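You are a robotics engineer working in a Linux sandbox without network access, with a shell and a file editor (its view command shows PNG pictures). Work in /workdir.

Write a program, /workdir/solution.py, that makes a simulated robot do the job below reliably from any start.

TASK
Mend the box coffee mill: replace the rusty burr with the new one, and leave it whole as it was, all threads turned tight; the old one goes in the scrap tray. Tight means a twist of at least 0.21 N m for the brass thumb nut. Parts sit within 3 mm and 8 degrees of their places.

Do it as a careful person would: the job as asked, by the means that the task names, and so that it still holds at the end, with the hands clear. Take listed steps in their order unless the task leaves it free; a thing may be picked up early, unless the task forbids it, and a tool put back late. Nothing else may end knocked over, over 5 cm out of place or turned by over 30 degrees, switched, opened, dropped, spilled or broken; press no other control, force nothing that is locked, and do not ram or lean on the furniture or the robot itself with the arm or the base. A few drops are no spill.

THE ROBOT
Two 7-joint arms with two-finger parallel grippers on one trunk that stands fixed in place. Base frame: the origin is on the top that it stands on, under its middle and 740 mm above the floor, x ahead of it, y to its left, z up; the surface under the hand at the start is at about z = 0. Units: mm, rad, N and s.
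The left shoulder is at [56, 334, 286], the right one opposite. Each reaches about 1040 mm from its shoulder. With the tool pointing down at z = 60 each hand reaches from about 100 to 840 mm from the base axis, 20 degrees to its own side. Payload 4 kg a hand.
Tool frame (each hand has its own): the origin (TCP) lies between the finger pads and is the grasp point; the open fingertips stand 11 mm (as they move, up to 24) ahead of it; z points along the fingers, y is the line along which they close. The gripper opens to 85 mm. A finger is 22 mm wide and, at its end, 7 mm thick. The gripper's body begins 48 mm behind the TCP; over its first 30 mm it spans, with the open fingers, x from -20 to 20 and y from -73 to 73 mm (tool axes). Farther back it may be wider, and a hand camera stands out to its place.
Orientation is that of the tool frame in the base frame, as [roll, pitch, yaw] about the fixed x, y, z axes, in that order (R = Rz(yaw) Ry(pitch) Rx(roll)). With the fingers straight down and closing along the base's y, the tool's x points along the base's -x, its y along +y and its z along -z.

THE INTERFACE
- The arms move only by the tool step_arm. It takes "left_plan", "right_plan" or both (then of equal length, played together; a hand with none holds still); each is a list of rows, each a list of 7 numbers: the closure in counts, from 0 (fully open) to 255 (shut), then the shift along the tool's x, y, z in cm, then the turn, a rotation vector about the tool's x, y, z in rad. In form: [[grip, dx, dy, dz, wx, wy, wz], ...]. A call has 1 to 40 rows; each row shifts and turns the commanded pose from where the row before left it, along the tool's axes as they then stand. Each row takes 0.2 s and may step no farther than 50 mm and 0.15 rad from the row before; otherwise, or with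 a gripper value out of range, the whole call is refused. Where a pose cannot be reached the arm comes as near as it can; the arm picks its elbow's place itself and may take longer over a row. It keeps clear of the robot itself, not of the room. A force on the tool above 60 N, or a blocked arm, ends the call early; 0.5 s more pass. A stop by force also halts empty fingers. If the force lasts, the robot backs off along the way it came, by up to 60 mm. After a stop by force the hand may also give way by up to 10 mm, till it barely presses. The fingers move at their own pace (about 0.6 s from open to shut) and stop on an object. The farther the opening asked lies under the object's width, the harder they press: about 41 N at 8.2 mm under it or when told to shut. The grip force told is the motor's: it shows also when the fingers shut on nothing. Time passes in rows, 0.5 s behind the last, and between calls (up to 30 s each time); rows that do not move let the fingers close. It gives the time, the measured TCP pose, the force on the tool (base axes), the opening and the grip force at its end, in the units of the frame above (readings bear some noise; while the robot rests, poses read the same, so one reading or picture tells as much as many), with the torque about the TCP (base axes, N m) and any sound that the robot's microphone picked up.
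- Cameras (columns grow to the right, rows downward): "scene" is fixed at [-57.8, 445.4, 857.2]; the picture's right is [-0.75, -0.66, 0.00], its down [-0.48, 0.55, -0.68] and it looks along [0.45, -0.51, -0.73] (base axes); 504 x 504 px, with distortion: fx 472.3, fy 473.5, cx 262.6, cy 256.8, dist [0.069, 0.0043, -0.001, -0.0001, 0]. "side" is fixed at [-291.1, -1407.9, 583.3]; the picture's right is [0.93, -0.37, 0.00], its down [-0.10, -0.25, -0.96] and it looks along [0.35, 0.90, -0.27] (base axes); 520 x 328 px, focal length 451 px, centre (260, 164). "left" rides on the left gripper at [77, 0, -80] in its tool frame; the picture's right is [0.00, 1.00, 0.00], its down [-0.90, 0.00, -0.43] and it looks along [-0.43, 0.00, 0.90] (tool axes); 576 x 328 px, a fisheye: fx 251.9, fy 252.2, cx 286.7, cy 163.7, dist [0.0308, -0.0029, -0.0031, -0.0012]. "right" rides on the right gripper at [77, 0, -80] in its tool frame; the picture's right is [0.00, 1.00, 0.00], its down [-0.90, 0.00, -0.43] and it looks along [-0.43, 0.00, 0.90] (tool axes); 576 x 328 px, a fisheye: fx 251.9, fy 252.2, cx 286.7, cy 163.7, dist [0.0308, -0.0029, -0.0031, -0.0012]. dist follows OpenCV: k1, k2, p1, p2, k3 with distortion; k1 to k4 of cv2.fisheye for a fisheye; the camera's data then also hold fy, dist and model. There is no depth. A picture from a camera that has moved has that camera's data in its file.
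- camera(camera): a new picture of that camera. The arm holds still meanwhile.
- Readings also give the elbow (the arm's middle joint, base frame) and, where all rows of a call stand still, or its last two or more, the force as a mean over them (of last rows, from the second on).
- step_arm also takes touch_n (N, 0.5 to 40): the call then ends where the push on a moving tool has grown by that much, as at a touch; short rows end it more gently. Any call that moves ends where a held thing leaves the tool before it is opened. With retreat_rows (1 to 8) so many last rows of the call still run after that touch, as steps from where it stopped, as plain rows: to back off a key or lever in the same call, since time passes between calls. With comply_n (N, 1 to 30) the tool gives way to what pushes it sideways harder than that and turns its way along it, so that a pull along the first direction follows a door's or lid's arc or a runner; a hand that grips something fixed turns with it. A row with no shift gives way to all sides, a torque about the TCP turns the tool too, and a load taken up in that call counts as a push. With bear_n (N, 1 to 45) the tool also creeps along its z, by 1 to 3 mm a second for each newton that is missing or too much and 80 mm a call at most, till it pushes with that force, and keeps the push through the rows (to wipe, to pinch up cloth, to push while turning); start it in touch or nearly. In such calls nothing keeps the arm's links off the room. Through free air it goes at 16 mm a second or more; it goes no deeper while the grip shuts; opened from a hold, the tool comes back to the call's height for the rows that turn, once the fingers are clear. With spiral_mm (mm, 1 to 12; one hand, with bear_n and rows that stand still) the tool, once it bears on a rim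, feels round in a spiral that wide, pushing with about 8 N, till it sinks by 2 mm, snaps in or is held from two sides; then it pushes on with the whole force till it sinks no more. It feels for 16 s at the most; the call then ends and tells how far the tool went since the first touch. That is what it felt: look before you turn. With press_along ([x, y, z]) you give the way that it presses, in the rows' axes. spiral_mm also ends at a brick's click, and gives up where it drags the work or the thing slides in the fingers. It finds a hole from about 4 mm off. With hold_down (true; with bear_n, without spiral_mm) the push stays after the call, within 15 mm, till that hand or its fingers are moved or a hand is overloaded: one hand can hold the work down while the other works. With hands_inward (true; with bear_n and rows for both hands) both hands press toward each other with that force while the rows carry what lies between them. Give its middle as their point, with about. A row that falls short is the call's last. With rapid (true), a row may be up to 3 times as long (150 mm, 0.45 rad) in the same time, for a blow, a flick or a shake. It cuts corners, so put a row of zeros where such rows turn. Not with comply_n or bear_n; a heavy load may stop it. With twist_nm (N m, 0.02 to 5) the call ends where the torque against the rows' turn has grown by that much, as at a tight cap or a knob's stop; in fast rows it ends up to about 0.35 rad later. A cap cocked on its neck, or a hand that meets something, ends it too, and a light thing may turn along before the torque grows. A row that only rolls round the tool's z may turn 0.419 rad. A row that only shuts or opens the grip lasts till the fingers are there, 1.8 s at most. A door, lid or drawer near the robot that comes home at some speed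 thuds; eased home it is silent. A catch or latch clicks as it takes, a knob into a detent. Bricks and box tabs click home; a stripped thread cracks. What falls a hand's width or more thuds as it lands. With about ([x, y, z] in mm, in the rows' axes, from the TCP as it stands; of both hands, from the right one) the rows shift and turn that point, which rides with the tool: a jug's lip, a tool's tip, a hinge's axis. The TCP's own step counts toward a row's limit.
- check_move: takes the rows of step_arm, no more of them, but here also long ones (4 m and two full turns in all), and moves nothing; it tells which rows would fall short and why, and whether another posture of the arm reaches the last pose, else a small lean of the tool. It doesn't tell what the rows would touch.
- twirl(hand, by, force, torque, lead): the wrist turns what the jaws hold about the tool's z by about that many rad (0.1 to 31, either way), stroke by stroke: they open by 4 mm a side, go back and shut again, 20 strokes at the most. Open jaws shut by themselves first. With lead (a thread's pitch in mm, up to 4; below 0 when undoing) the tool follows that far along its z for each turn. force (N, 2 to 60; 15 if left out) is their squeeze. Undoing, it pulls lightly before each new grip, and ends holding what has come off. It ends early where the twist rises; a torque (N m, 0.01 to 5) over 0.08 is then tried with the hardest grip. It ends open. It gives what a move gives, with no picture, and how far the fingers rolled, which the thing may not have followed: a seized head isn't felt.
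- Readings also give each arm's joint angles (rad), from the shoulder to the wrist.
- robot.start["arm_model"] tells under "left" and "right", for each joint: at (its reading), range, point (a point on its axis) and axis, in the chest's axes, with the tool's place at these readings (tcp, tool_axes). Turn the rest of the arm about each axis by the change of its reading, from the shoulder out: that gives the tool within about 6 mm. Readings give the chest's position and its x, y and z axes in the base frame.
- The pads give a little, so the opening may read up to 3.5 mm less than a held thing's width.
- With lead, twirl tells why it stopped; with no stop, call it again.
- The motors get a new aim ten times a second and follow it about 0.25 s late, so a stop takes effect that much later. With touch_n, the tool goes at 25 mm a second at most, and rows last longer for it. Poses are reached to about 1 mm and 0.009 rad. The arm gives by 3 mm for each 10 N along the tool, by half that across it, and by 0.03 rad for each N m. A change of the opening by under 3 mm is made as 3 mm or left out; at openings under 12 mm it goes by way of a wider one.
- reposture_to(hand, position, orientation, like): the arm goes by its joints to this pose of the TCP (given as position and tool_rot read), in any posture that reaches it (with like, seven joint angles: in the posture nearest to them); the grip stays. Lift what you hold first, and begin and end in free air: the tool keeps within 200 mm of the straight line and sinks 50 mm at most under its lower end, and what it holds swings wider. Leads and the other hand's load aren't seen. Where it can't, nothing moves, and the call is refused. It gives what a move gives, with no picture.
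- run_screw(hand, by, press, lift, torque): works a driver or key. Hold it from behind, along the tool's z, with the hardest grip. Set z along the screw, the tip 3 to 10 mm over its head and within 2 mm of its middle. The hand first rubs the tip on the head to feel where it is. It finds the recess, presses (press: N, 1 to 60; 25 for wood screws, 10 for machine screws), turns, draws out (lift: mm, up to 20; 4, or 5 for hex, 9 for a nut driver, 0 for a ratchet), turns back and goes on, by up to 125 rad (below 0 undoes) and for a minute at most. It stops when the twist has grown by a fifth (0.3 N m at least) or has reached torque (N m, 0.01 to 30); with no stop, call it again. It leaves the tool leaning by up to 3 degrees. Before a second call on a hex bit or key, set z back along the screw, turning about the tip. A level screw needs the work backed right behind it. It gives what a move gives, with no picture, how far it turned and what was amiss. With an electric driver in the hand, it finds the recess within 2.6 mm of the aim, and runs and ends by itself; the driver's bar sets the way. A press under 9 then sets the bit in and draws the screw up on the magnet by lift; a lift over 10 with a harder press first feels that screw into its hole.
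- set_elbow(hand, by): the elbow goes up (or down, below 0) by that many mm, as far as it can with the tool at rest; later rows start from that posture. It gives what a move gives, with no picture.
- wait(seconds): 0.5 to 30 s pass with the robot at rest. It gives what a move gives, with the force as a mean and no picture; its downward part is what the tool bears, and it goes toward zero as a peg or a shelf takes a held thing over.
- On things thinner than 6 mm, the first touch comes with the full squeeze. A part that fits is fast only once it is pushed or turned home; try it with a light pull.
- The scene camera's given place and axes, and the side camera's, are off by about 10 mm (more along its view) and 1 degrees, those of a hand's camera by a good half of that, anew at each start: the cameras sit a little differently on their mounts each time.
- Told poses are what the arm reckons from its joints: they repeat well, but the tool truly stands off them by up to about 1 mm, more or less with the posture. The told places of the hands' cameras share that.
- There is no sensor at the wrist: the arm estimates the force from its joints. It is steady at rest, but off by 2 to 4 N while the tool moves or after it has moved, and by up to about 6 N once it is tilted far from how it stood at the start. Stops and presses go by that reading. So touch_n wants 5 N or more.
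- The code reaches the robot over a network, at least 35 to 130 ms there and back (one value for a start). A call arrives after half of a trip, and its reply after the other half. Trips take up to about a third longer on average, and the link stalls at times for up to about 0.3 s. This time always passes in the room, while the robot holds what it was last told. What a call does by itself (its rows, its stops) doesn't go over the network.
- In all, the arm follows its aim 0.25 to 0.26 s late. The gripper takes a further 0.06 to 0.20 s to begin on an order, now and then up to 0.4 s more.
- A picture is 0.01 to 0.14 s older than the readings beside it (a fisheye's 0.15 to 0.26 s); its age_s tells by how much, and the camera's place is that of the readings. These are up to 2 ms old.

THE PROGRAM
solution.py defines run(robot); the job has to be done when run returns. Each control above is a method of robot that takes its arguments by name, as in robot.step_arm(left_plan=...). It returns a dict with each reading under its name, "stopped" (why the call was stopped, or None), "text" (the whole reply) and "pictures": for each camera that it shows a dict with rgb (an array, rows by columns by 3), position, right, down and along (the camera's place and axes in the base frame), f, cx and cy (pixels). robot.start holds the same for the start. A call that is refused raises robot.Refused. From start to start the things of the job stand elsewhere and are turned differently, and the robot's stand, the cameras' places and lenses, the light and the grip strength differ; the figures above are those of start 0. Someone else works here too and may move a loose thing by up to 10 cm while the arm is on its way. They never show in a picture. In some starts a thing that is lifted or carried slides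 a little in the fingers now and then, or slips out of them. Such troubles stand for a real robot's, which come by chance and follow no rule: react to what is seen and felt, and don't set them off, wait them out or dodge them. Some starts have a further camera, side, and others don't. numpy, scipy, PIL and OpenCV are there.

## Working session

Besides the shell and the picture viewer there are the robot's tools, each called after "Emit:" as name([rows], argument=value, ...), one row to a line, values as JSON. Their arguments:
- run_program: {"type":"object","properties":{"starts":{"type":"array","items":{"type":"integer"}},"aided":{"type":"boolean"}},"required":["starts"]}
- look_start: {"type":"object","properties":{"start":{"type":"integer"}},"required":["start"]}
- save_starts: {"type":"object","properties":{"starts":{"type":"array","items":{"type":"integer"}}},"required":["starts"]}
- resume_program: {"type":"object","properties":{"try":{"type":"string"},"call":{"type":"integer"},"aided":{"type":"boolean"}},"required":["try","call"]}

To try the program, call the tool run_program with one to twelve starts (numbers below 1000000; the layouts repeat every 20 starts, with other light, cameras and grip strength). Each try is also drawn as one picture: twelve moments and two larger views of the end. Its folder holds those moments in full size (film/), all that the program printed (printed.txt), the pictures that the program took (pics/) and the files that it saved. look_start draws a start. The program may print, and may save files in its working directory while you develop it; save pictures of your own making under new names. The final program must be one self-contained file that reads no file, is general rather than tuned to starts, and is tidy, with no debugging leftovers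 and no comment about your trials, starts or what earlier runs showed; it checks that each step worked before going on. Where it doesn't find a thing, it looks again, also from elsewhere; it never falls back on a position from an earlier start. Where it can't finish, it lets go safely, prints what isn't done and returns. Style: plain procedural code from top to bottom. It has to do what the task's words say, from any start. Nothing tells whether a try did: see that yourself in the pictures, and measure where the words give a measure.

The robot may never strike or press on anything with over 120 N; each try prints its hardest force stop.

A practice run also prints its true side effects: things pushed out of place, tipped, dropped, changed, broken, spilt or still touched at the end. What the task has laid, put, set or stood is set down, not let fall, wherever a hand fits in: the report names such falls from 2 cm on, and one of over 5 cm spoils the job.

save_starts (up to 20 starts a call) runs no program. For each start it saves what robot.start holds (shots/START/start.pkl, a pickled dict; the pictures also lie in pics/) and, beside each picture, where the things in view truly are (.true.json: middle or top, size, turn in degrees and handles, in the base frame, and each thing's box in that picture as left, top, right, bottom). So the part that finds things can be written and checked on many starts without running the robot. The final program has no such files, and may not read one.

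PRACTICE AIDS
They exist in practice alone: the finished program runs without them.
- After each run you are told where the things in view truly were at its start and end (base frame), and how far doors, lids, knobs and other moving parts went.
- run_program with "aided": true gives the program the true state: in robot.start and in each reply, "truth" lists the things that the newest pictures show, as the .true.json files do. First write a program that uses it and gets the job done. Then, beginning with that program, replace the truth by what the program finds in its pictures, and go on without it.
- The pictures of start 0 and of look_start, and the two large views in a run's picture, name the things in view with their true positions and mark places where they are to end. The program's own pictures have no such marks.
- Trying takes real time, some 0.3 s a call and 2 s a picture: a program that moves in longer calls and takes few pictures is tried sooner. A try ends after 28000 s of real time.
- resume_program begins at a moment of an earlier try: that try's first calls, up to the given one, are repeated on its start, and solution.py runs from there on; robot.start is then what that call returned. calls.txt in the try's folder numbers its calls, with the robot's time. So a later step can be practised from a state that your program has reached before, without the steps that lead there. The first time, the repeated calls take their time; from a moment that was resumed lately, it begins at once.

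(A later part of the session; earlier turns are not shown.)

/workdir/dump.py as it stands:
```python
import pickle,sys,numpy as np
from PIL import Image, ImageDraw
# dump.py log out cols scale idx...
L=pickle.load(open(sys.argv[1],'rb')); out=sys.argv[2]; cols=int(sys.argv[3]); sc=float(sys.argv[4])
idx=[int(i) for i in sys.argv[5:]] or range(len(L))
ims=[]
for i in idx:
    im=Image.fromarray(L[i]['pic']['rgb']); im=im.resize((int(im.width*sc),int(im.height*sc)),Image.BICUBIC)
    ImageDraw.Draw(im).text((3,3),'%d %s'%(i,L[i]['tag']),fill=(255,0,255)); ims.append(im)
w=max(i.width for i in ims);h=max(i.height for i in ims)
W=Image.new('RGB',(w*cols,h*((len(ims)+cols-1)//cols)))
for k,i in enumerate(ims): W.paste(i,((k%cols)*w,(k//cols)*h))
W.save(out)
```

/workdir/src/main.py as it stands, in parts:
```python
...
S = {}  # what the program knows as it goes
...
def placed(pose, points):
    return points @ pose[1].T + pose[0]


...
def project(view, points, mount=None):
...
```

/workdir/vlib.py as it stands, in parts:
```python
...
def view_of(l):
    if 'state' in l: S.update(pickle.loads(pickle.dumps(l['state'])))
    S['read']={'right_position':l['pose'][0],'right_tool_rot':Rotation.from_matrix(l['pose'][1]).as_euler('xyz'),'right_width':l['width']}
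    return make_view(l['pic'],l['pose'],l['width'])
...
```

```bash
cd /workdir; echo == 3; sed -n '/pick_up crank/,$p' runs/018_start3/trace.txt | cut -c1-200; echo == 1; tail -6 runs/018_start1/trace.txt | cut -c1-260; echo == 5;  sed -n '/pick_up old burr/,$p' runs/018_start5/trace.txt | cut -c1-200; python dump.py runs/018_start3/log.pkl /tmp/a.png 3 1.1 7 8 9 10 11 12 13 14 15
```

```text
== 3
[143|6] > pick_up crank
[143|6] > approach crank
[148|7] check_mill  True 0.7 err [0.4 0.7 0. ] tilt 0/0 h 0/-89
[148|7] check_on_shaft crank 0.34 0.67 err [0.6 0.8 1. ] tilt 0/2 h -89/-89
[148|7] < approach crank True
[154|7] seize crank True 22.0 29.8 [-1.0, 0.7, 1.3] yaw -89
[156|7] NOTE ['stopped in row 9 (right hand): the held thing left the tool; the commanded pose is now the measured one'] [266.0, 180.2, 200.8] 12.8 [-0.9, -0.3, -0.9]
[157|7] > hunt crank
[159|8] check_mill  True 0.65 err [0.3 0.7 0. ] tilt 0/0 h 0/-89
[159|8] check_on_shaft crank 0.6 0.38 err [  0.3   2.7 -14. ] tilt 0/15 h -91/-90
[159|8] > pick_up crank
[159|8] > approach crank
[163|9] check_mill  True 0.66 err [0.1 0.7 0. ] tilt 0/0 h 0/-89
[163|9] check_on_shaft crank None 0.34 err [  0.1   2.7 -14. ] tilt 0/15 h -91/-90
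[163|9] > hunt crank
[166|10] check_mill  True 0.66 err [0.3 0.7 0. ] tilt 0/0 h 1/-89
[166|10] check_on_shaft crank None  
[170|11] strangers  [[324.0, -117.0], [266.0, 88.0], [226.0, -112.0], [149.0, -128.0]]
[173|12] recognise crank 0.27 err [ -16.   -58.3 -140. ] tilt 0/15 h 1/-90
[183|13] recognise crank 0.0 
[194|14] recognise crank 0.0 
[205|15] recognise crank 0.0 
[218|16] strangers  [[240.0, 342.0]]
[222|16] NOTE ['right hand out of reach, approached as far as the arm can: row 13 (row 13: the arm would meet the other arm; short by 26.0 mm and 0.035 rad)'] [283.3, 259.9, 315.3] 84.8 [0.4, 0.6, -1.
[223|16] NOTE ['right hand out of reach, approached as far as the arm can: row 3 (row 3: the arm would meet the other arm; short by 32.0 mm and 0.052 rad)'] [283.5, 259.8, 315.5] 84.8 [0.1, 0.3, -0.4]
[224|16] NOTE ['right hand out of reach, approached as far as the arm can: row 3 (row 3: the arm would meet the other arm; short by 33.0 mm and 0.052 rad)'] [283.3, 259.8, 315.5] 84.8 [-0.1, -0.3, -0.
[226|16] end real 772
== 1
[266|17] > pick_up new burr
[266|17] > approach new burr
[274|17] NOTE ['right hand out of reach, approached as far as the arm can: row 34 (row 34: joint 6, 7 at its end (1 is at the shoulder); short by 1.0 mm and 0.122 rad)'] [212.8, -70.1, 89.7] 51.8 [-0.6, 0.3, 0.2]
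[279|17] NOTE ['right hand out of reach, approached as far as the arm can: row 18 (row 18: joint 6, 7 at its end (1 is at the shoulder); short by 5.0 mm and 0.0 rad)'] [212.7, -70.5, 161.7] 51.8 [-0.9, 1.0, 1.3]
[283|17] NOTE ['right hand out of reach, approached as far as the arm can: row 18 (row 18: joint 6, 7 at its end (1 is at the shoulder); short by 37.0 mm and 0.0 rad)'] [211.7, -70.8, 158.2] 51.8 [-0.4, 0.3, 0.6]
[286|17] end real 927
== 5
[242|14] > pick_up old burr
[242|14] > approach old burr
[245|15] check_mill  True 0.82 err [-0.5 -0.9  0. ] tilt 0/0 h 3/-87
[245|15] check_on_shaft old burr 1.23 0.73 err [-0.5 -0.9  0. ] tilt 0/0 h 3/-87
[245|15] < approach old burr True
[252|15] seize old burr True 36.9 35.2 [-1.7, 3.2, 1.0] yaw -90
[254|15] NOTE ['stopped in row 7 (right hand): the held thing left the tool; the commanded pose is now the measured one'] [312.4, 119.3, 124.7] 27.6 [-1.5, 2.8, -1.8]
[256|15] > hunt old burr
[259|16] check_mill  True 0.78 err [ 0.2 -1.4  0. ] tilt 0/0 h 3/-87
[259|16] check_on_shaft old burr 0.91 0.72 err [-0.8 -1.4  0. ] tilt 0/0 h 3/-87
[259|16] > pick_up old burr
[259|16] > approach old burr
[262|17] check_mill  True 0.82 err [-0.7 -1.5  0. ] tilt 0/0 h 3/-87
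[262|17] check_on_shaft old burr 1.61 0.71 err [-1.7 -1.5  0. ] tilt 0/0 h 4/-87
[262|17] < approach old burr True
[269|17] seize old burr True 36.9 32.9 [0.4, 2.0, 1.8] yaw -90
[275|17] > scrap old burr
[288|18] lower  -0.08 [0.9, 3.7, -1.3] xy [ 1.1 -0.1]
[290|19] recognise old burr 0.72 err [0.1 0.4 0.1] tilt 0/0 h -126/144
[290|19] < scrap old burr True
[290|19] > pick_up new burr
[290|19] > approach new burr
[298|19] NOTE ['right hand out of reach, approached as far as the arm can: row 34 (row 34: joint 6, 7 at its end (1 is at the shoulder); short by 1.0 mm and 0.122 rad)'] [257.3, -93.7, 89.9] 53.2 [0.5
[303|19] NOTE ['right hand out of reach, approached as far as the arm can: row 18 (row 18: joint 6, 7 at its end (1 is at the shoulder); short by 10.0 mm and 0.0 rad)'] [258.6, -93.3, 166.9] 53.2 [-1.
[307|19] NOTE ['right hand out of reach, approached as far as the arm can: row 17 (row 17: joint 6, 7 at its end (1 is at the shoulder); short by 8.0 mm and 0.0 rad)'] [257.9, -94.2, 164.8] 53.2 [-0.6
[309|19] end real 1056
```

View /tmp/a.png

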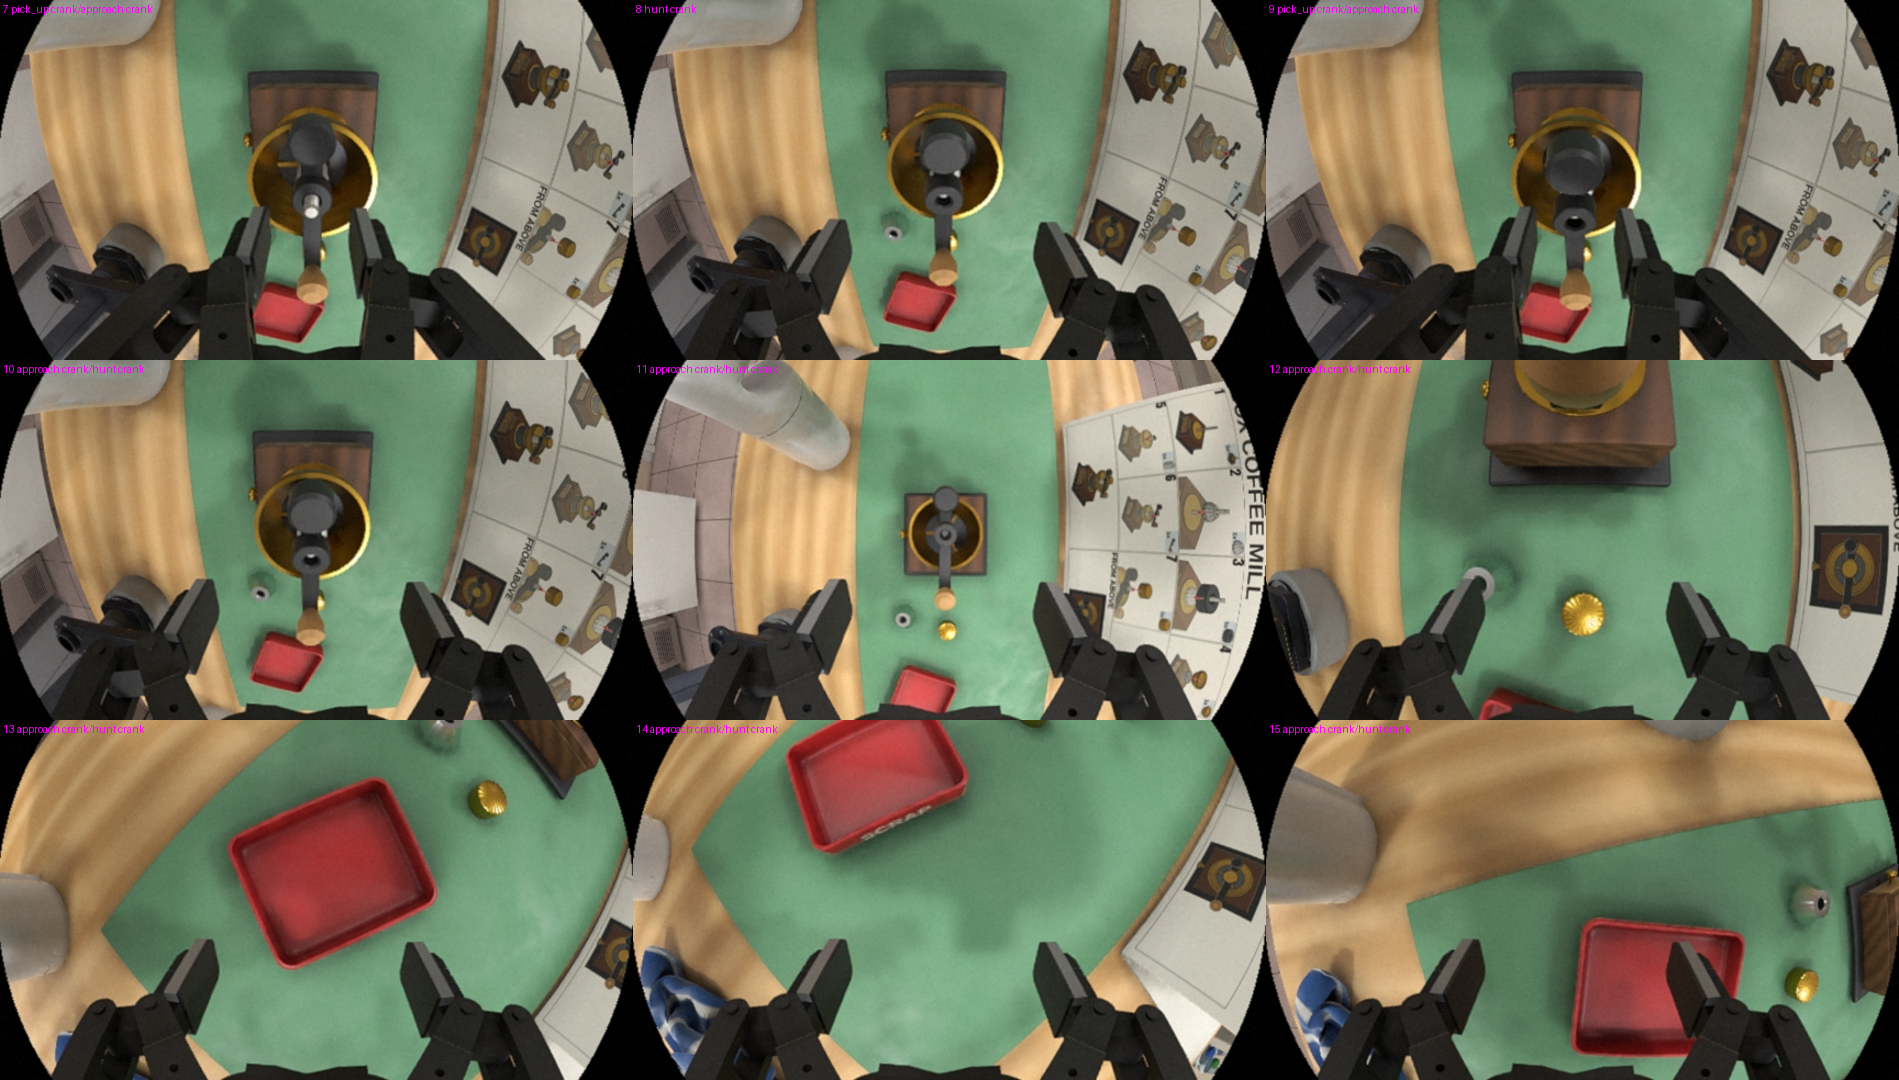

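```bash
cd /workdir && python - <<'E'
import pickle,pprint,numpy as np
s=pickle.load(open('shots/1/start.pkl','rb'))
pprint.pprint(s['arm_model']['right'],width=200); print([k for k in s]); print(s['right_joint angles'],s['right_position'],s['right_elbow'],s['chest position'])
for k in range(20):
    s=pickle.load(open(f'shots/{k}/start.pkl','rb')); print(k,s['right_joint angles'],s['right_position'],s['right_elbow'],s['arm_model']['right']['joints'][0]['point'] if 'joints' in s['arm_model']['right'] else '')
E
grep -E "roll +-?5|roll +-[0-9]" runs/018_start9/trace.txt | cut -c1-140; sed -n '/pick_up nut/,/tighten_nut/p' runs/018_start9/trace.txt | cut -c1-220
```

```text
{'at': [0.59481, 0.28431, -0.18954, 1.46852, 0.05376, 1.39399, 2.35427],
 'axis': [[0.0, 0.0, 1.0], [-0.5604, 0.8282, 0.0], [-0.2323, -0.1572, -0.9598], [-0.7001, 0.7121, 0.0528], [-0.6954, -0.6968, 0.176], [-0.7078, 0.7064, 0.0], [0.0001, 0.0001, 1.0]],
 'point': [[60.0, -330.0, -128.3], [63.0, -334.5, 0.0], [115.5, -306.7, 202.0], [159.9, -269.0, 404.2], [300.4, -119.3, 367.9], [373.9, -45.3, 349.2], [373.7, -45.2, 181.8]],
 'range': [[-3.05433, 3.05433], [-2.19911, 2.19911], [-3.05433, 3.05433], [0.03491, 2.53073], [-3.05433, 3.05433], [-2.04204, 2.04204], [-3.05433, 3.05433]],
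 'slides': [False, False, False, False, False, False, False],
 'tcp': [373.7, -45.3, 39.7],
 'tool_axes': [[-1.0, 0.0009, 0.0001], [0.0009, 1.0, -0.0001], [-0.0001, -0.0001, -1.0]]}
['stopped', 'text', 'clock', 'left_position', 'left_tool_rot', 'left_contact_force', 'left_torque', 'left_width', 'left_finger_force', 'left_joint angles', 'left_elbow', 'right_position', 'right_tool_rot', 'right_contact_force', 'right_torque', 'right_width', 'right_finger_force', 'right_joint angles', 'right_elbow', 'chest position', 'chest axes', 'pictures', 'arm_model']
[0.595, 0.284, -0.19, 1.468, 0.054, 1.395, 2.354] [373.7, -45.3, 325.4] [160.1, -268.9, 690.0] [0.0, -0.1, 285.8]
0 [0.124, 0.387, -0.585, 1.41, 0.213, 1.407, 2.431] [446.7, -110.0, 317.3] [215.0, -317.1, 677.0] 
1 [0.595, 0.284, -0.19, 1.468, 0.054, 1.395, 2.354] [373.7, -45.3, 325.4] [160.1, -268.9, 690.0] 
2 [0.574, 0.227, -0.155, 1.459, 0.033, 1.457, 2.41] [369.7, -69.9, 351.5] [142.2, -284.0, 695.9] 
3 [0.918, 0.419, 0.091, 1.251, -0.038, 1.471, 2.311] [374.7, 39.4, 329.9] [167.9, -197.1, 670.1] 
4 [0.878, 0.422, 0.044, 1.389, -0.017, 1.33, 2.309] [375.1, 30.0, 285.2] [173.8, -200.9, 669.8] 
5 [0.447, 0.222, -0.304, 1.489, 0.07, 1.443, 2.391] [367.7, -79.5, 347.5] [143.9, -295.9, 696.9] 
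6 [0.616, 0.271, -0.155, 1.436, 0.042, 1.438, 2.372] [372.9, -48.5, 340.8] [153.9, -270.1, 691.9] 
7 [-0.398, 0.319, -1.044, 1.513, 0.276, 1.466, 2.489] [418.1, -191.7, 346.8] [173.0, -386.9, 686.8] 
8 [0.607, 0.265, -0.161, 1.438, 0.044, 1.44, 2.374] [372.7, -50.6, 342.1] [152.8, -272.0, 692.0] 
9 [0.768, 0.307, -0.003, 1.248, 0.0, 1.587, 2.368] [375.8, -21.3, 382.5] [155.0, -246.1, 686.9] 
10 [0.742, 0.269, 0.003, 1.262, 0.0, 1.611, 2.403] [373.9, -42.4, 394.8] [146.0, -258.7, 692.0] 
11 [0.433, 0.497, 1.096, 1.384, -0.438, 1.518, -2.508] [507.1, -432.6, 324.7] [249.9, -252.1, 653.0] 
12 [0.791, 0.319, 0.016, 1.189, -0.005, 1.634, 2.365] [376.2, -15.5, 395.7] [157.0, -240.0, 685.0] 
13 [0.449, 0.218, -0.304, 1.422, 0.065, 1.511, 2.395] [367.6, -77.8, 368.7] [143.0, -295.9, 696.9] 
14 [0.632, 0.278, -0.145, 1.426, 0.04, 1.442, 2.36] [373.4, -44.2, 341.3] [155.1, -267.0, 691.0] 
15 [0.902, 0.424, 0.063, 1.278, -0.026, 1.44, 2.3] [374.4, 39.9, 318.9] [171.8, -197.0, 668.9] 
16 [0.887, 0.429, 0.049, 1.381, -0.021, 1.333, 2.306] [374.6, 33.0, 284.7] [175.1, -197.9, 667.9] 
17 [-0.536, 0.382, -1.253, 1.552, 0.363, 1.471, 2.409] [413.8, -201.0, 340.1] [185.0, -415.2, 678.9] 
18 [0.611, 0.145, -0.028, 1.395, 0.005, 1.602, 2.503] [360.8, -107.1, 402.4] [111.9, -300.0, 701.9] 
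19 [0.742, -0.073, 0.258, 1.621, 0.021, 1.59, 2.66] [318.0, -201.9, 402.4] [42.0, -354.0, 706.0] 
[39|5] roll  -5.6 True z 149.4 [-4.6, -2.9, -8.9] [-0.1, -0.24, 0.03] 1.96
[46|5] roll  5.6 True z 149.7 [-0.9, -0.6, -1.4] [0.07, -0.27, -0.05] -2.38
[55|5] roll  -5.6 True z 150.4 [-2.7, -5.1, -11.2] [0.26, -0.12, 0.06] 2.01
[63|5] roll  5.6 True z 150.5 [-2.3, -1.2, -0.3] [0.18, -0.44, 0.12] -2.38
[71|5] roll  -5.6 True z 151.3 [-1.1, -4.0, -9.2] [0.16, -0.26, -0.06] 2.01
[80|5] roll  5.6 True z 151.0 [0.6, -0.8, -2.1] [0.12, 0.1, 0.07] -2.38
[89|5] roll  -5.6 True z 152.8 [-1.7, -5.3, -9.5] [0.41, -0.11, -0.01] 2.03
[96|5] roll  5.6 True z 151.8 [-1.8, -0.3, -1.7] [0.02, -0.27, 0.12] -2.33
[105|5] roll  -5.6 True z 154.2 [-3.9, -3.4, -8.3] [0.01, -0.27, -0.04] 2.03
[113|5] roll  5.6 True z 153.9 [-1.9, -1.5, -2.2] [0.16, -0.18, 0.02] -2.34
[122|5] roll  -5.6 True z 155.1 [-0.6, -5.1, -9.3] [0.37, -0.06, 0.0] 1.99
[129|5] roll  5.6 True z 155.1 [-1.2, -0.6, -1.4] [0.04, -0.19, 0.0] -2.38
[138|5] roll  -5.6 True z 158.6 [-2.7, -2.2, -2.7] [0.2, -0.32, -0.01] 2.05
[445|43] roll  -2.24 False z 174.3 [-1.0, -0.6, -2.5] [0.23, -0.12, 0.09] 3.05
[455|43] roll  5.6 True z 152.6 [0.4, -4.6, 2.8] [0.16, -0.12, 0.16] -2.09
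[466|43] roll  -7.47 False z 154.1 [-0.8, -1.1, -1.7] [0.05, -0.14, 0.08] 3.06
[474|43] roll  5.6 True z 153.7 [1.4, -1.5, -2.3] [0.3, 0.02, 0.03] -2.07
[483|43] roll  -7.47 False z 153.8 [-0.7, -1.3, -0.8] [0.14, -0.12, 0.11] 3.06
[492|43] roll  5.6 True z 152.9 [-2.2, -0.2, -1.2] [0.05, -0.34, 0.08] -2.06
[502|43] roll  -7.48 False z 152.7 [-0.7, -1.9, -1.1] [0.28, -0.19, 0.09] 3.06
[510|43] roll  5.6 True z 151.9 [0.9, 0.6, -1.2] [0.32, -0.23, 0.06] -2.07
[519|43] roll  -7.47 False z 150.7 [-1.2, -1.0, -1.0] [0.15, -0.26, 0.0] 3.06
[528|43] roll  5.6 True z 149.9 [-1.3, -0.8, -2.3] [0.43, -0.17, 0.07] -2.07
[538|43] roll  -7.47 False z 149.8 [-1.4, -1.0, -2.0] [0.21, -0.24, 0.09] 3.06
[547|43] roll  5.6 True z 148.8 [-0.5, 1.4, -2.1] [0.09, -0.43, 0.16] -2.07
[556|43] roll  -7.47 False z 149.0 [-2.4, -1.5, -2.7] [0.27, -0.39, 0.17] 3.06
[599|43] roll  -5.39 False z 147.8 [-2.4, -0.7, -1.9] [0.14, -0.37, 0.15] 3.06
[426|40] > pick_up nut
[426|40] > approach nut
[431|41] recognise nut 0.86 err [ 0.1 -0.1 -0. ] tilt 0/0 h -30/-32
[431|41] < approach nut True
[436|41] seize nut True 28.0 41.4 [-0.8, -1.1, -2.3] yaw -120
[438|41] > start_nut nut
[438|42] check_grasp  True 0.82 off [ 0.  -0.9  0.7] err [ 0.2 -0.6  0.1] tilt 2/0 h -30/-32
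[438|42] > line_up nut
[442|43] check_grasp  True 0.7 off [ 0.3 -1.1  0.2] err [ 0.1 -0.3 -0.5] tilt 2/0 h -1/-3
[442|43] check_mill  True 0.69 err [ 0.1 -0.2  0. ] tilt 0/0 h 91/-89
[442|43] < line_up nut True
[445|43] NOTE ['right hand out of reach, approached as far as the arm can: row 2 (row 2: joint 6, 7 at its end (1 is at the shoulder); short by 2.0 mm and 0.384 rad)'] [263.9, 179.0, 205.3] 28.0 [-1.0, -0.6, -2.5]
[445|43] roll  -2.24 False z 174.3 [-1.0, -0.6, -2.5] [0.23, -0.12, 0.09] 3.05
[446|43] NOTE ['right hand out of reach, approached as far as the arm can: row 1 (row 1: joint 6, 7 at its end (1 is at the shoulder); short by 1.0 mm and 0.122 rad)'] [263.2, 177.9, 205.7] 28.0 [-1.2, -0.7, -2.5]
[448|43] lower  -1.15 [-1.2, -1.7, -1.2] xy [ 0.4 -0.6]
[449|43] bear  2.2 0.0 [-0.7, -4.0, 2.0]
[455|43] roll  5.6 True z 152.6 [0.4, -4.6, 2.8] [0.16, -0.12, 0.16] -2.09
[456|43] bear  -4.2 0.0 [1.3, -2.5, -7.4]
[456|43] < start_nut nut True
[456|43] > tighten_nut 
```

```bash
cd /workdir && for k in 4 7 8 9 10; do echo "== $k"; grep -E "check_grasp|lower|NOTE|hunt|seek" runs/018_start$k/trace.txt | sed -n '7,$p' | grep -v "out of reach" | sed -e 's/check_grasp  /G /; s/tilt /t/' | cut -c1-110; done; echo; for k in 8; do grep -E "check_mill" runs/018_start$k/trace.txt | cut -c1-110; done
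```

```text
== 4
[318|19] G True 0.48 off [-1.2  1.   0.1] err [-2.   1.6 -0.5] t3/0 h 1/-49
[324|20] G True 0.51 off [-0.8 -1.1 -0.3] err [-1.  -1.5 -0.8] t4/0 h 110/61
[329|20] lower  91.24 [0.6, 1.6, -0.4] xy [0.4 0.1]
[337|20] NOTE ['the right tool went since the first touch: [-0.5, -2.6, -79.6]'] [265.3, 221.5, 104.3] 36.9 [1
[339|20] lower  -1.51 [2.5, 2.9, 0.9] xy [0.2 1. ]
[353|23] G True 0.89 off [-1.1  0.4  0.2] err [-0.8  0.4  0.3] t0/0 h 3/-89
[358|24] G True 0.82 off [-0.9  0.  -0.7] err [-1.2  0.4 -0.8] t0/0 h 3/-89
[366|24] lower  -0.92 [1.6, 1.5, -3.5] xy [0.1 1.7]
[381|27] G True 0.84 off [-0.5 -0.3  0.6] err [-0.3 -0.3  0.5] t0/0 h -59/-90
[386|28] G True 0.82 off [-0.4 -0.1  0.7] err [-0.6  0.3  1.2] t0/0 h -59/-89
[392|28] lower  0.75 [0.0, -1.1, 1.0] xy [ 0.3 -0.5]
[407|31] G True 0.73 off [-0.4 -1.7 -1.2] err [-0.  -0.9 -0.8] t1/0 h -29/-120
[411|32] G True 0.66 off [-0.5 -1.8 -1.6] err [-0.5 -1.  -0.8] t1/0 h -29/-120
[418|32] lower  -1.0 [0.8, -0.9, 2.0] xy [-0.4 -1.2]
[433|35] G True 0.81 off [-0.6 -0.3 -0.5] err [-0.5 -0.  -0.7] t2/0 h -91/-91
[435|35] NOTE ['heard: thud', 'stopped in row 6 (right hand): the held thing left the tool; the commanded pose
[436|35] > hunt crank
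[457|39] G True 0.81 off [-0.7  0.2 -1. ] err [-1.3 -0.6 -0.9] t2/0 h -91/-91
[461|40] G True 0.73 off [-0.4  0.4 -0.3] err [-0.9 -0.2 -0.7] t2/0 h -89/-89
[466|40] lower  -0.73 [-0.4, -0.5, 0.5] xy [0.2 0.1]
[480|43] G True 0.74 off [-1.1 -0.8 -0.6] err [-1.3 -0.5 -0.6] t1/0 h -30/-110
[484|44] G True 0.67 off [-0.7 -1.3 -0.6] err [-0.7 -0.4 -0.6] t2/0 h -20/-100
[490|44] lower  -2.81 [1.4, -0.4, 2.2] xy [ 2.  -0.2]
[594|44] NOTE ['stopped in row 13 (right hand): the torque grew by the amount asked; the commanded pose is now
== 7
[274|19] G True 0.52 off [ 1.9 -0.4 -1.8] err [ 1.7 -0.2 -2.1] t3/0 h -0/-136
[279|20] G True 0.58 off [-0.4 -2.2 -1.1] err [-0.1 -2.1 -1.3] t5/0 h -80/144
[286|20] lower  82.24 [1.1, -3.4, 2.9] xy [ 0.5 -1.7]
[290|20] lower  -1.74 [1.6, -1.0, 4.0] xy [ 0.1 -0.2]
[303|23] G True 0.86 off [-0.3  0.6  0.2] err [ 0.2  0.  -0.8] t0/0 h 0/-88
[308|24] G True 0.78 off [-0.5  1.2  0. ] err [-0.8  0.4 -1.2] t0/1 h 0/-88
[315|24] lower  -0.76 [2.1, -0.5, 0.7] xy [0.2 0.8]
[331|27] G True 0.83 off [-0.3 -0.3  0.4] err [-0.3 -0.1  0.3] t1/0 h -58/-89
[336|28] G True 0.8 off [-0.5 -0.5  0.4] err [-0.1  0.2  0.7] t1/0 h -58/-89
[342|28] lower  0.43 [-0.7, -1.5, 2.2] xy [ 0.2 -1. ]
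[356|31] G True 0.69 off [-0.5 -1.  -0.6] err [-0.3 -0.3 -0.2] t1/0 h 1/-89
[360|32] G True 0.62 off [-0.5 -0.5 -0.9] err [-0.   0.3 -0.2] t0/0 h 1/-89
[366|32] lower  -0.61 [1.5, -0.3, 0.7] xy [0.3 0.1]
[380|35] G True 0.81 off [-1.4 -0.3 -1.7] err [-1.  -0.4 -1.6] t2/0 h -119/-119
[385|36] G True 0.69 off [-0.5  0.  -0.4] err [-0.2  0.3 -0.3] t1/1 h -88/-88
[389|36] lower  -0.62 [0.4, -1.2, 1.8] xy [0.2 0.4]
[403|39] G True 0.83 off [-0.3 -1.4 -0.3] err [ 0.2 -0.6 -0.2] t2/0 h -30/-32
[407|40] G True 0.68 off [-0.5 -1.2 -0.1] err [-0.1 -0.8 -0.7] t2/0 h -30/-32
[413|40] lower  -1.04 [1.4, -2.8, 2.7] xy [ 1.5 -0.7]
== 8
[280|19] G True 0.54 off [ 0.8 -1.7 -0. ] err [ 1.  -2.5 -0. ] t4/0 h -2/-29
[284|20] G True 0.58 off [ 0.4 -2.1 -0.9] err [ 0.5 -2.3 -0.7] t5/0 h -22/-49
[289|20] lower  90.47 [-0.5, -1.3, -2.4] xy [-0.3  0.8]
[297|20] NOTE ['the right tool went since the first touch: [0.2, -2.5, -79.2]'] [316.9, 119.9, 104.3] 36.0 [0.
[299|20] lower  -1.65 [-0.1, -2.6, -1.2] xy [0.1 0.7]
[313|23] G True 0.89 off [ 0.3  0.6 -0.1] err [ 1.1 -0.8 -0.7] t0/0 h 84/-89
[318|24] G True 0.82 off [ 0.6  0.3 -0.8] err [ 1.1 -0.5 -1.2] t0/0 h 84/-89
[326|24] lower  -0.98 [0.3, -2.6, -4.8] xy [1.1 1.5]
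[342|27] G True 0.84 off [ 1.1 -0.3  0.9] err [ 1.3 -1.3  0.5] t1/0 h 62/-88
[346|28] G True 0.81 off [ 0.9 -0.3  0.6] err [ 1.  -1.6  0.5] t1/1 h 62/-88
[352|28] lower  0.64 [-0.1, 0.4, 0.8] xy [ 0.1 -0.3]
[365|31] G True 0.79 off [ 0.5 -0.9 -0.2] err [ 0.4 -1.5  0. ] t1/0 h 92/-89
[369|32] G True 0.72 off [ 0.7 -0.5 -0.1] err [ 0.4 -1.4 -0.5] t1/0 h 92/-89
[375|32] lower  -0.55 [0.7, 0.4, 1.3] xy [-0.1  0.1]
[389|35] G True 0.79 off [ 0.6 -0.7 -0.2] err [ 0.8 -1.2 -0.4] t0/0 h -88/-88
[394|36] G True 0.67 off [ 0.7 -1.  -0.5] err [ 0.3 -1.2 -0.1] t1/0 h -89/-89
[398|36] lower  -0.81 [-0.6, 0.3, -0.6] xy [ 0.4 -0. ]
[415|39] > hunt nut
[431|43] G True 0.86 off [ 0.4 -0.9 -0.4] err [ 0.7 -2.3 -0.3] t1/1 h -30/-32
[436|44] G True 0.74 off [ 0.4 -1.  -0.1] err [ 0.7 -2.  -0.3] t2/0 h -29/-31
[441|44] lower  1.65 [1.8, 3.1, -2.2] xy [0.7 1.6]
== 9
[288|18] > hunt new burr
[308|22] G True 0.5 off [ 0.4 -0.8  0.3] err [ 0.9 -0.6 -0.3] t3/0 h 2/-15
[312|23] G True 0.61 off [ 0.2 -0.8  0.3] err [ 0.7 -1.4  0. ] t4/0 h -18/-35
[322|23] lower  -0.18 [-1.5, -3.3, -2.7] xy [-0.2 -1.8]
[336|26] G True 0.87 off [ 0.3  0.3 -0.3] err [ 0.6  0.1 -0.9] t0/0 h 91/-90
[340|27] G True 0.82 off [ 0.6 -0.1 -0.6] err [ 0.9 -0.2 -0.7] t0/0 h 91/-90
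[348|27] lower  -0.65 [-1.8, -2.0, -4.0] xy [-0.   1.5]
[365|30] G True 0.82 off [ 0.6 -0.5  0.3] err [ 0.8 -0.6 -0. ] t1/0 h 61/-89
[369|31] G True 0.8 off [ 0.6 -0.8  0.6] err [ 0.4 -0.4 -0.1] t1/0 h 61/-88
[375|31] lower  -0.33 [-1.0, -2.8, -1.8] xy [ 0.2 -0.4]
[389|34] G True 0.74 off [ 0.4 -0.8 -0.9] err [ 0.6 -0.8 -0.8] t1/0 h 91/-89
[393|35] G True 0.77 off [ 0.4 -0.7 -1. ] err [ 0.5 -0.5 -1.8] t0/0 h 91/-89
[399|35] lower  -1.28 [-1.1, -1.5, -0.7] xy [-0.3 -0.3]
[415|38] G True 0.79 off [-0.5 -1.  -0.5] err [ 0.4 -0.5 -1.3] t2/0 h -119/-119
[419|39] G True 0.69 off [ 0.4 -0.2  0.4] err [ 0.8  0.1 -0.3] t2/0 h -89/-89
[424|39] lower  -1.12 [-0.7, -1.9, -0.4] xy [ 0.3 -0.2]
[438|42] G True 0.82 off [ 0.  -0.9  0.7] err [ 0.2 -0.6  0.1] t2/0 h -30/-32
[442|43] G True 0.7 off [ 0.3 -1.1  0.2] err [ 0.1 -0.3 -0.5] t2/0 h -1/-3
[448|43] lower  -1.15 [-1.2, -1.7, -1.2] xy [ 0.4 -0.6]
== 10
[274|18] > hunt new burr
[298|22] G True 0.65 off [ 0.8 -0.   0.6] err [ 1.1  0.2 -0.2] t2/0 h 0/17
[302|23] G True 0.64 off [ 0.4 -0.6  0.7] err [ 0.3 -0.6  0.7] t2/0 h -29/-13
[311|23] lower  -0.44 [1.4, -0.5, 0.3] xy [-0.2 -0.5]
[325|26] G True 0.92 off [ 0.1 -0.   0.7] err [-1.5 -0.1  0. ] t0/0 h 1/-90
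[330|27] G True 0.81 off [-0.2 -0.   0.4] err [-0.1  0.   0.5] t0/0 h 0/-90
[339|27] lower  2.48 [1.2, 0.3, -2.8] xy [-0.5  1.3]
[357|30] G True 0.83 off [0.2 0.  2. ] err [0.7 1.  1.6] t0/0 h -90/-120
[362|31] G True 0.82 off [0.4 0.5 2.2] err [0.9 1.  1.5] t0/0 h -60/-90
[368|31] lower  1.67 [1.0, -1.4, -0.2] xy [0.2 0.7]
[382|34] G True 0.68 off [-0.2 -1.5 -0.1] err [-0.1 -0.4  0.1] t1/0 h -29/-119
[386|35] G True 0.72 off [ 0.3 -1.3 -0.3] err [0.8 0.  0.1] t1/0 h -19/-109
[391|35] lower  55.5 [0.1, -0.8, 1.4] xy [-0.5  0.2]
[398|35] NOTE ['the right tool went since the first touch: [-0.1, -1.9, -55.9]', 'stopped in row 2 (right hand
[399|35] lower  -0.62 [0.8, -1.1, 0.6] xy [0. 0.]
[414|38] G True 0.8 off [0.1 0.4 1.1] err [0.2 0.9 1.2] t2/0 h -89/-90
[418|39] G True 0.74 off [0.2 0.9 2.1] err [0.7 1.1 1.6] t1/0 h -89/-90
[423|39] lower  1.3 [-0.9, 0.4, -0.1] xy [0.4 0.4]
[438|42] G True 0.84 off [-0.5 -1.2  1. ] err [-0.   0.4  0.8] t1/0 h -30/-32
[442|43] G True 0.71 off [ 0.4 -1.5  1.4] err [0.  1.  1.2] t1/0 h -10/-12
[448|43] lower  0.7 [0.3, -1.6, 1.1] xy [ 0.1 -0.3]

[30|5] check_mill  True 0.64 err [ 1.3 -0.3  0. ] tilt 0/0 h 90/-90
[151|7] check_mill  True 0.72 err [ 0.8 -1.5  0. ] tilt 0/0 h 92/-88
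[173|9] check_mill  True 0.79 err [ 0.3 -1.4  0. ] tilt 0/0 h 91/-88
[194|11] check_mill  True 0.8 err [ 0.8 -1.5  0. ] tilt 0/0 h 92/-88
[220|13] check_mill  True 0.89 err [ 0.9 -1.   0. ] tilt 0/0 h 92/-88
[247|15] check_mill  True 0.81 err [ 0.5 -0.8  0. ] tilt 0/0 h 92/-88
[284|20] check_mill  True 0.63 err [ 0.5 -0.8  0. ] tilt 0/0 h 92/-88
[302|21] check_mill  True 0.7 err [-0.5 -0.7  0. ] tilt 0/0 h 92/-88
[318|24] check_mill  True 0.58 err [-0.5 -0.7  0. ] tilt 0/0 h 92/-88
[329|25] check_mill  True 0.77 err [ 0.5 -0.7  0. ] tilt 0/0 h 92/-88
[346|28] check_mill  True 0.77 err [ 0.5 -0.7  0. ] tilt 0/0 h 92/-88
[355|29] check_mill  True 0.78 err [ 0.2 -1.4  0. ] tilt 0/0 h 92/-88
[369|32] check_mill  True 0.79 err [ 0.2 -1.4  0. ] tilt 0/0 h 92/-88
[377|33] check_mill  True 0.77 err [ 0.2 -1.2  0. ] tilt 0/0 h 92/-88
[394|36] check_mill  True 0.83 err [ 0.2 -1.2  0. ] tilt 0/0 h 92/-88
[401|37] check_mill  True 0.73 err [ 0.2 -1.2  0. ] tilt 0/0 h 92/-88
[436|44] check_mill  True 0.7 err [ 0.2 -1.2  0. ] tilt 0/0 h 92/-88
[569|45] check_mill  True 0.71 err [ 1.2 -0.8  0. ] tilt 0/0 h 96/-84
```

```bash
cd /workdir && cat > t6.py <<'E'
exec(open('vlib.py').read())
# where is the palm in the picture?
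L=pickle.load(open('runs/018_start3/log.pkl','rb'))
for i in (11,13):
    l=L[i]; v=view_of(l); rgb=l['pic']['rgb'].astype(int)
    print([int(np.argmax((rgb[280:,c].sum(1)<150))+280) for c in range(220,360,10)], v['centre'], S['mount'])
    tool=l['pose']
    for x,z in ((20,-48),(20,-50),(30,-55),(37.5,-60)): print(x,z,project(v,placed(tool,np.array([[x,0,z],[x,20,z]]))).round())
for f in sorted(glob.glob('runs/018*')):
    L=pickle.load(open(f+'/log.pkl','rb')); l=L[6]; v=view_of(l); rgb=l['pic']['rgb'].astype(int)
    print(f,[int(np.argmax((rgb[290:,c].sum(1)<170))+290) for c in range(260,320,15)],project(v,placed(l['pose'],np.array([[20,0,-48]]))).round(),project(v,placed(l['pose'],np.array([[20,0,-44]]))).round())
E
OMP_NUM_THREADS=1 python t6.py
```

```text
[322, 314, 317, 316, 320, 321, 322, 299, 318, 317, 317, 316, 324, 280] [286.7 163.7] [ 1.15  4.61 -4.38  0.    0.01 -0.01]
20 -48 [[278. 294.]
 [356. 292.]]
20 -50 [[278. 300.]
 [358. 298.]]
30 -55 [[277. 293.]
 [372. 290.]]
37.5 -60 [[276. 292.]
 [388. 287.]]
[322, 314, 315, 315, 318, 321, 322, 320, 318, 316, 316, 316, 324, 327] [286.7 163.7] [ 1.15  4.61 -4.38  0.    0.01 -0.01]
20 -48 [[279. 294.]
 [357. 291.]]
20 -50 [[279. 300.]
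 [358. 297.]]
30 -55 [[278. 293.]
 [372. 289.]]
37.5 -60 [[277. 291.]
 [388. 286.]]
runs/018_start1 [290, 290, 327, 290] [[297. 337.]] [[296. 323.]]
runs/018_start10 [297, 300, 301, 302] [[315. 331.]] [[314. 314.]]
runs/018_start3 [314, 315, 316, 317] [[281. 296.]] [[281. 283.]]
runs/018_start4 [316, 290, 290, 292] [[288. 297.]] [[288. 286.]]
runs/018_start5 [290, 290, 290, 290] [[275. 340.]] [[276. 323.]]
runs/018_start7 [290, 290, 299, 290] [[282. 330.]] [[283. 315.]]
runs/018_start8 [290, 290, 290, 318] [[300. 304.]] [[299. 293.]]
runs/018_start9 [290, 324, 290, 326] [[260. 315.]] [[261. 301.]]
```

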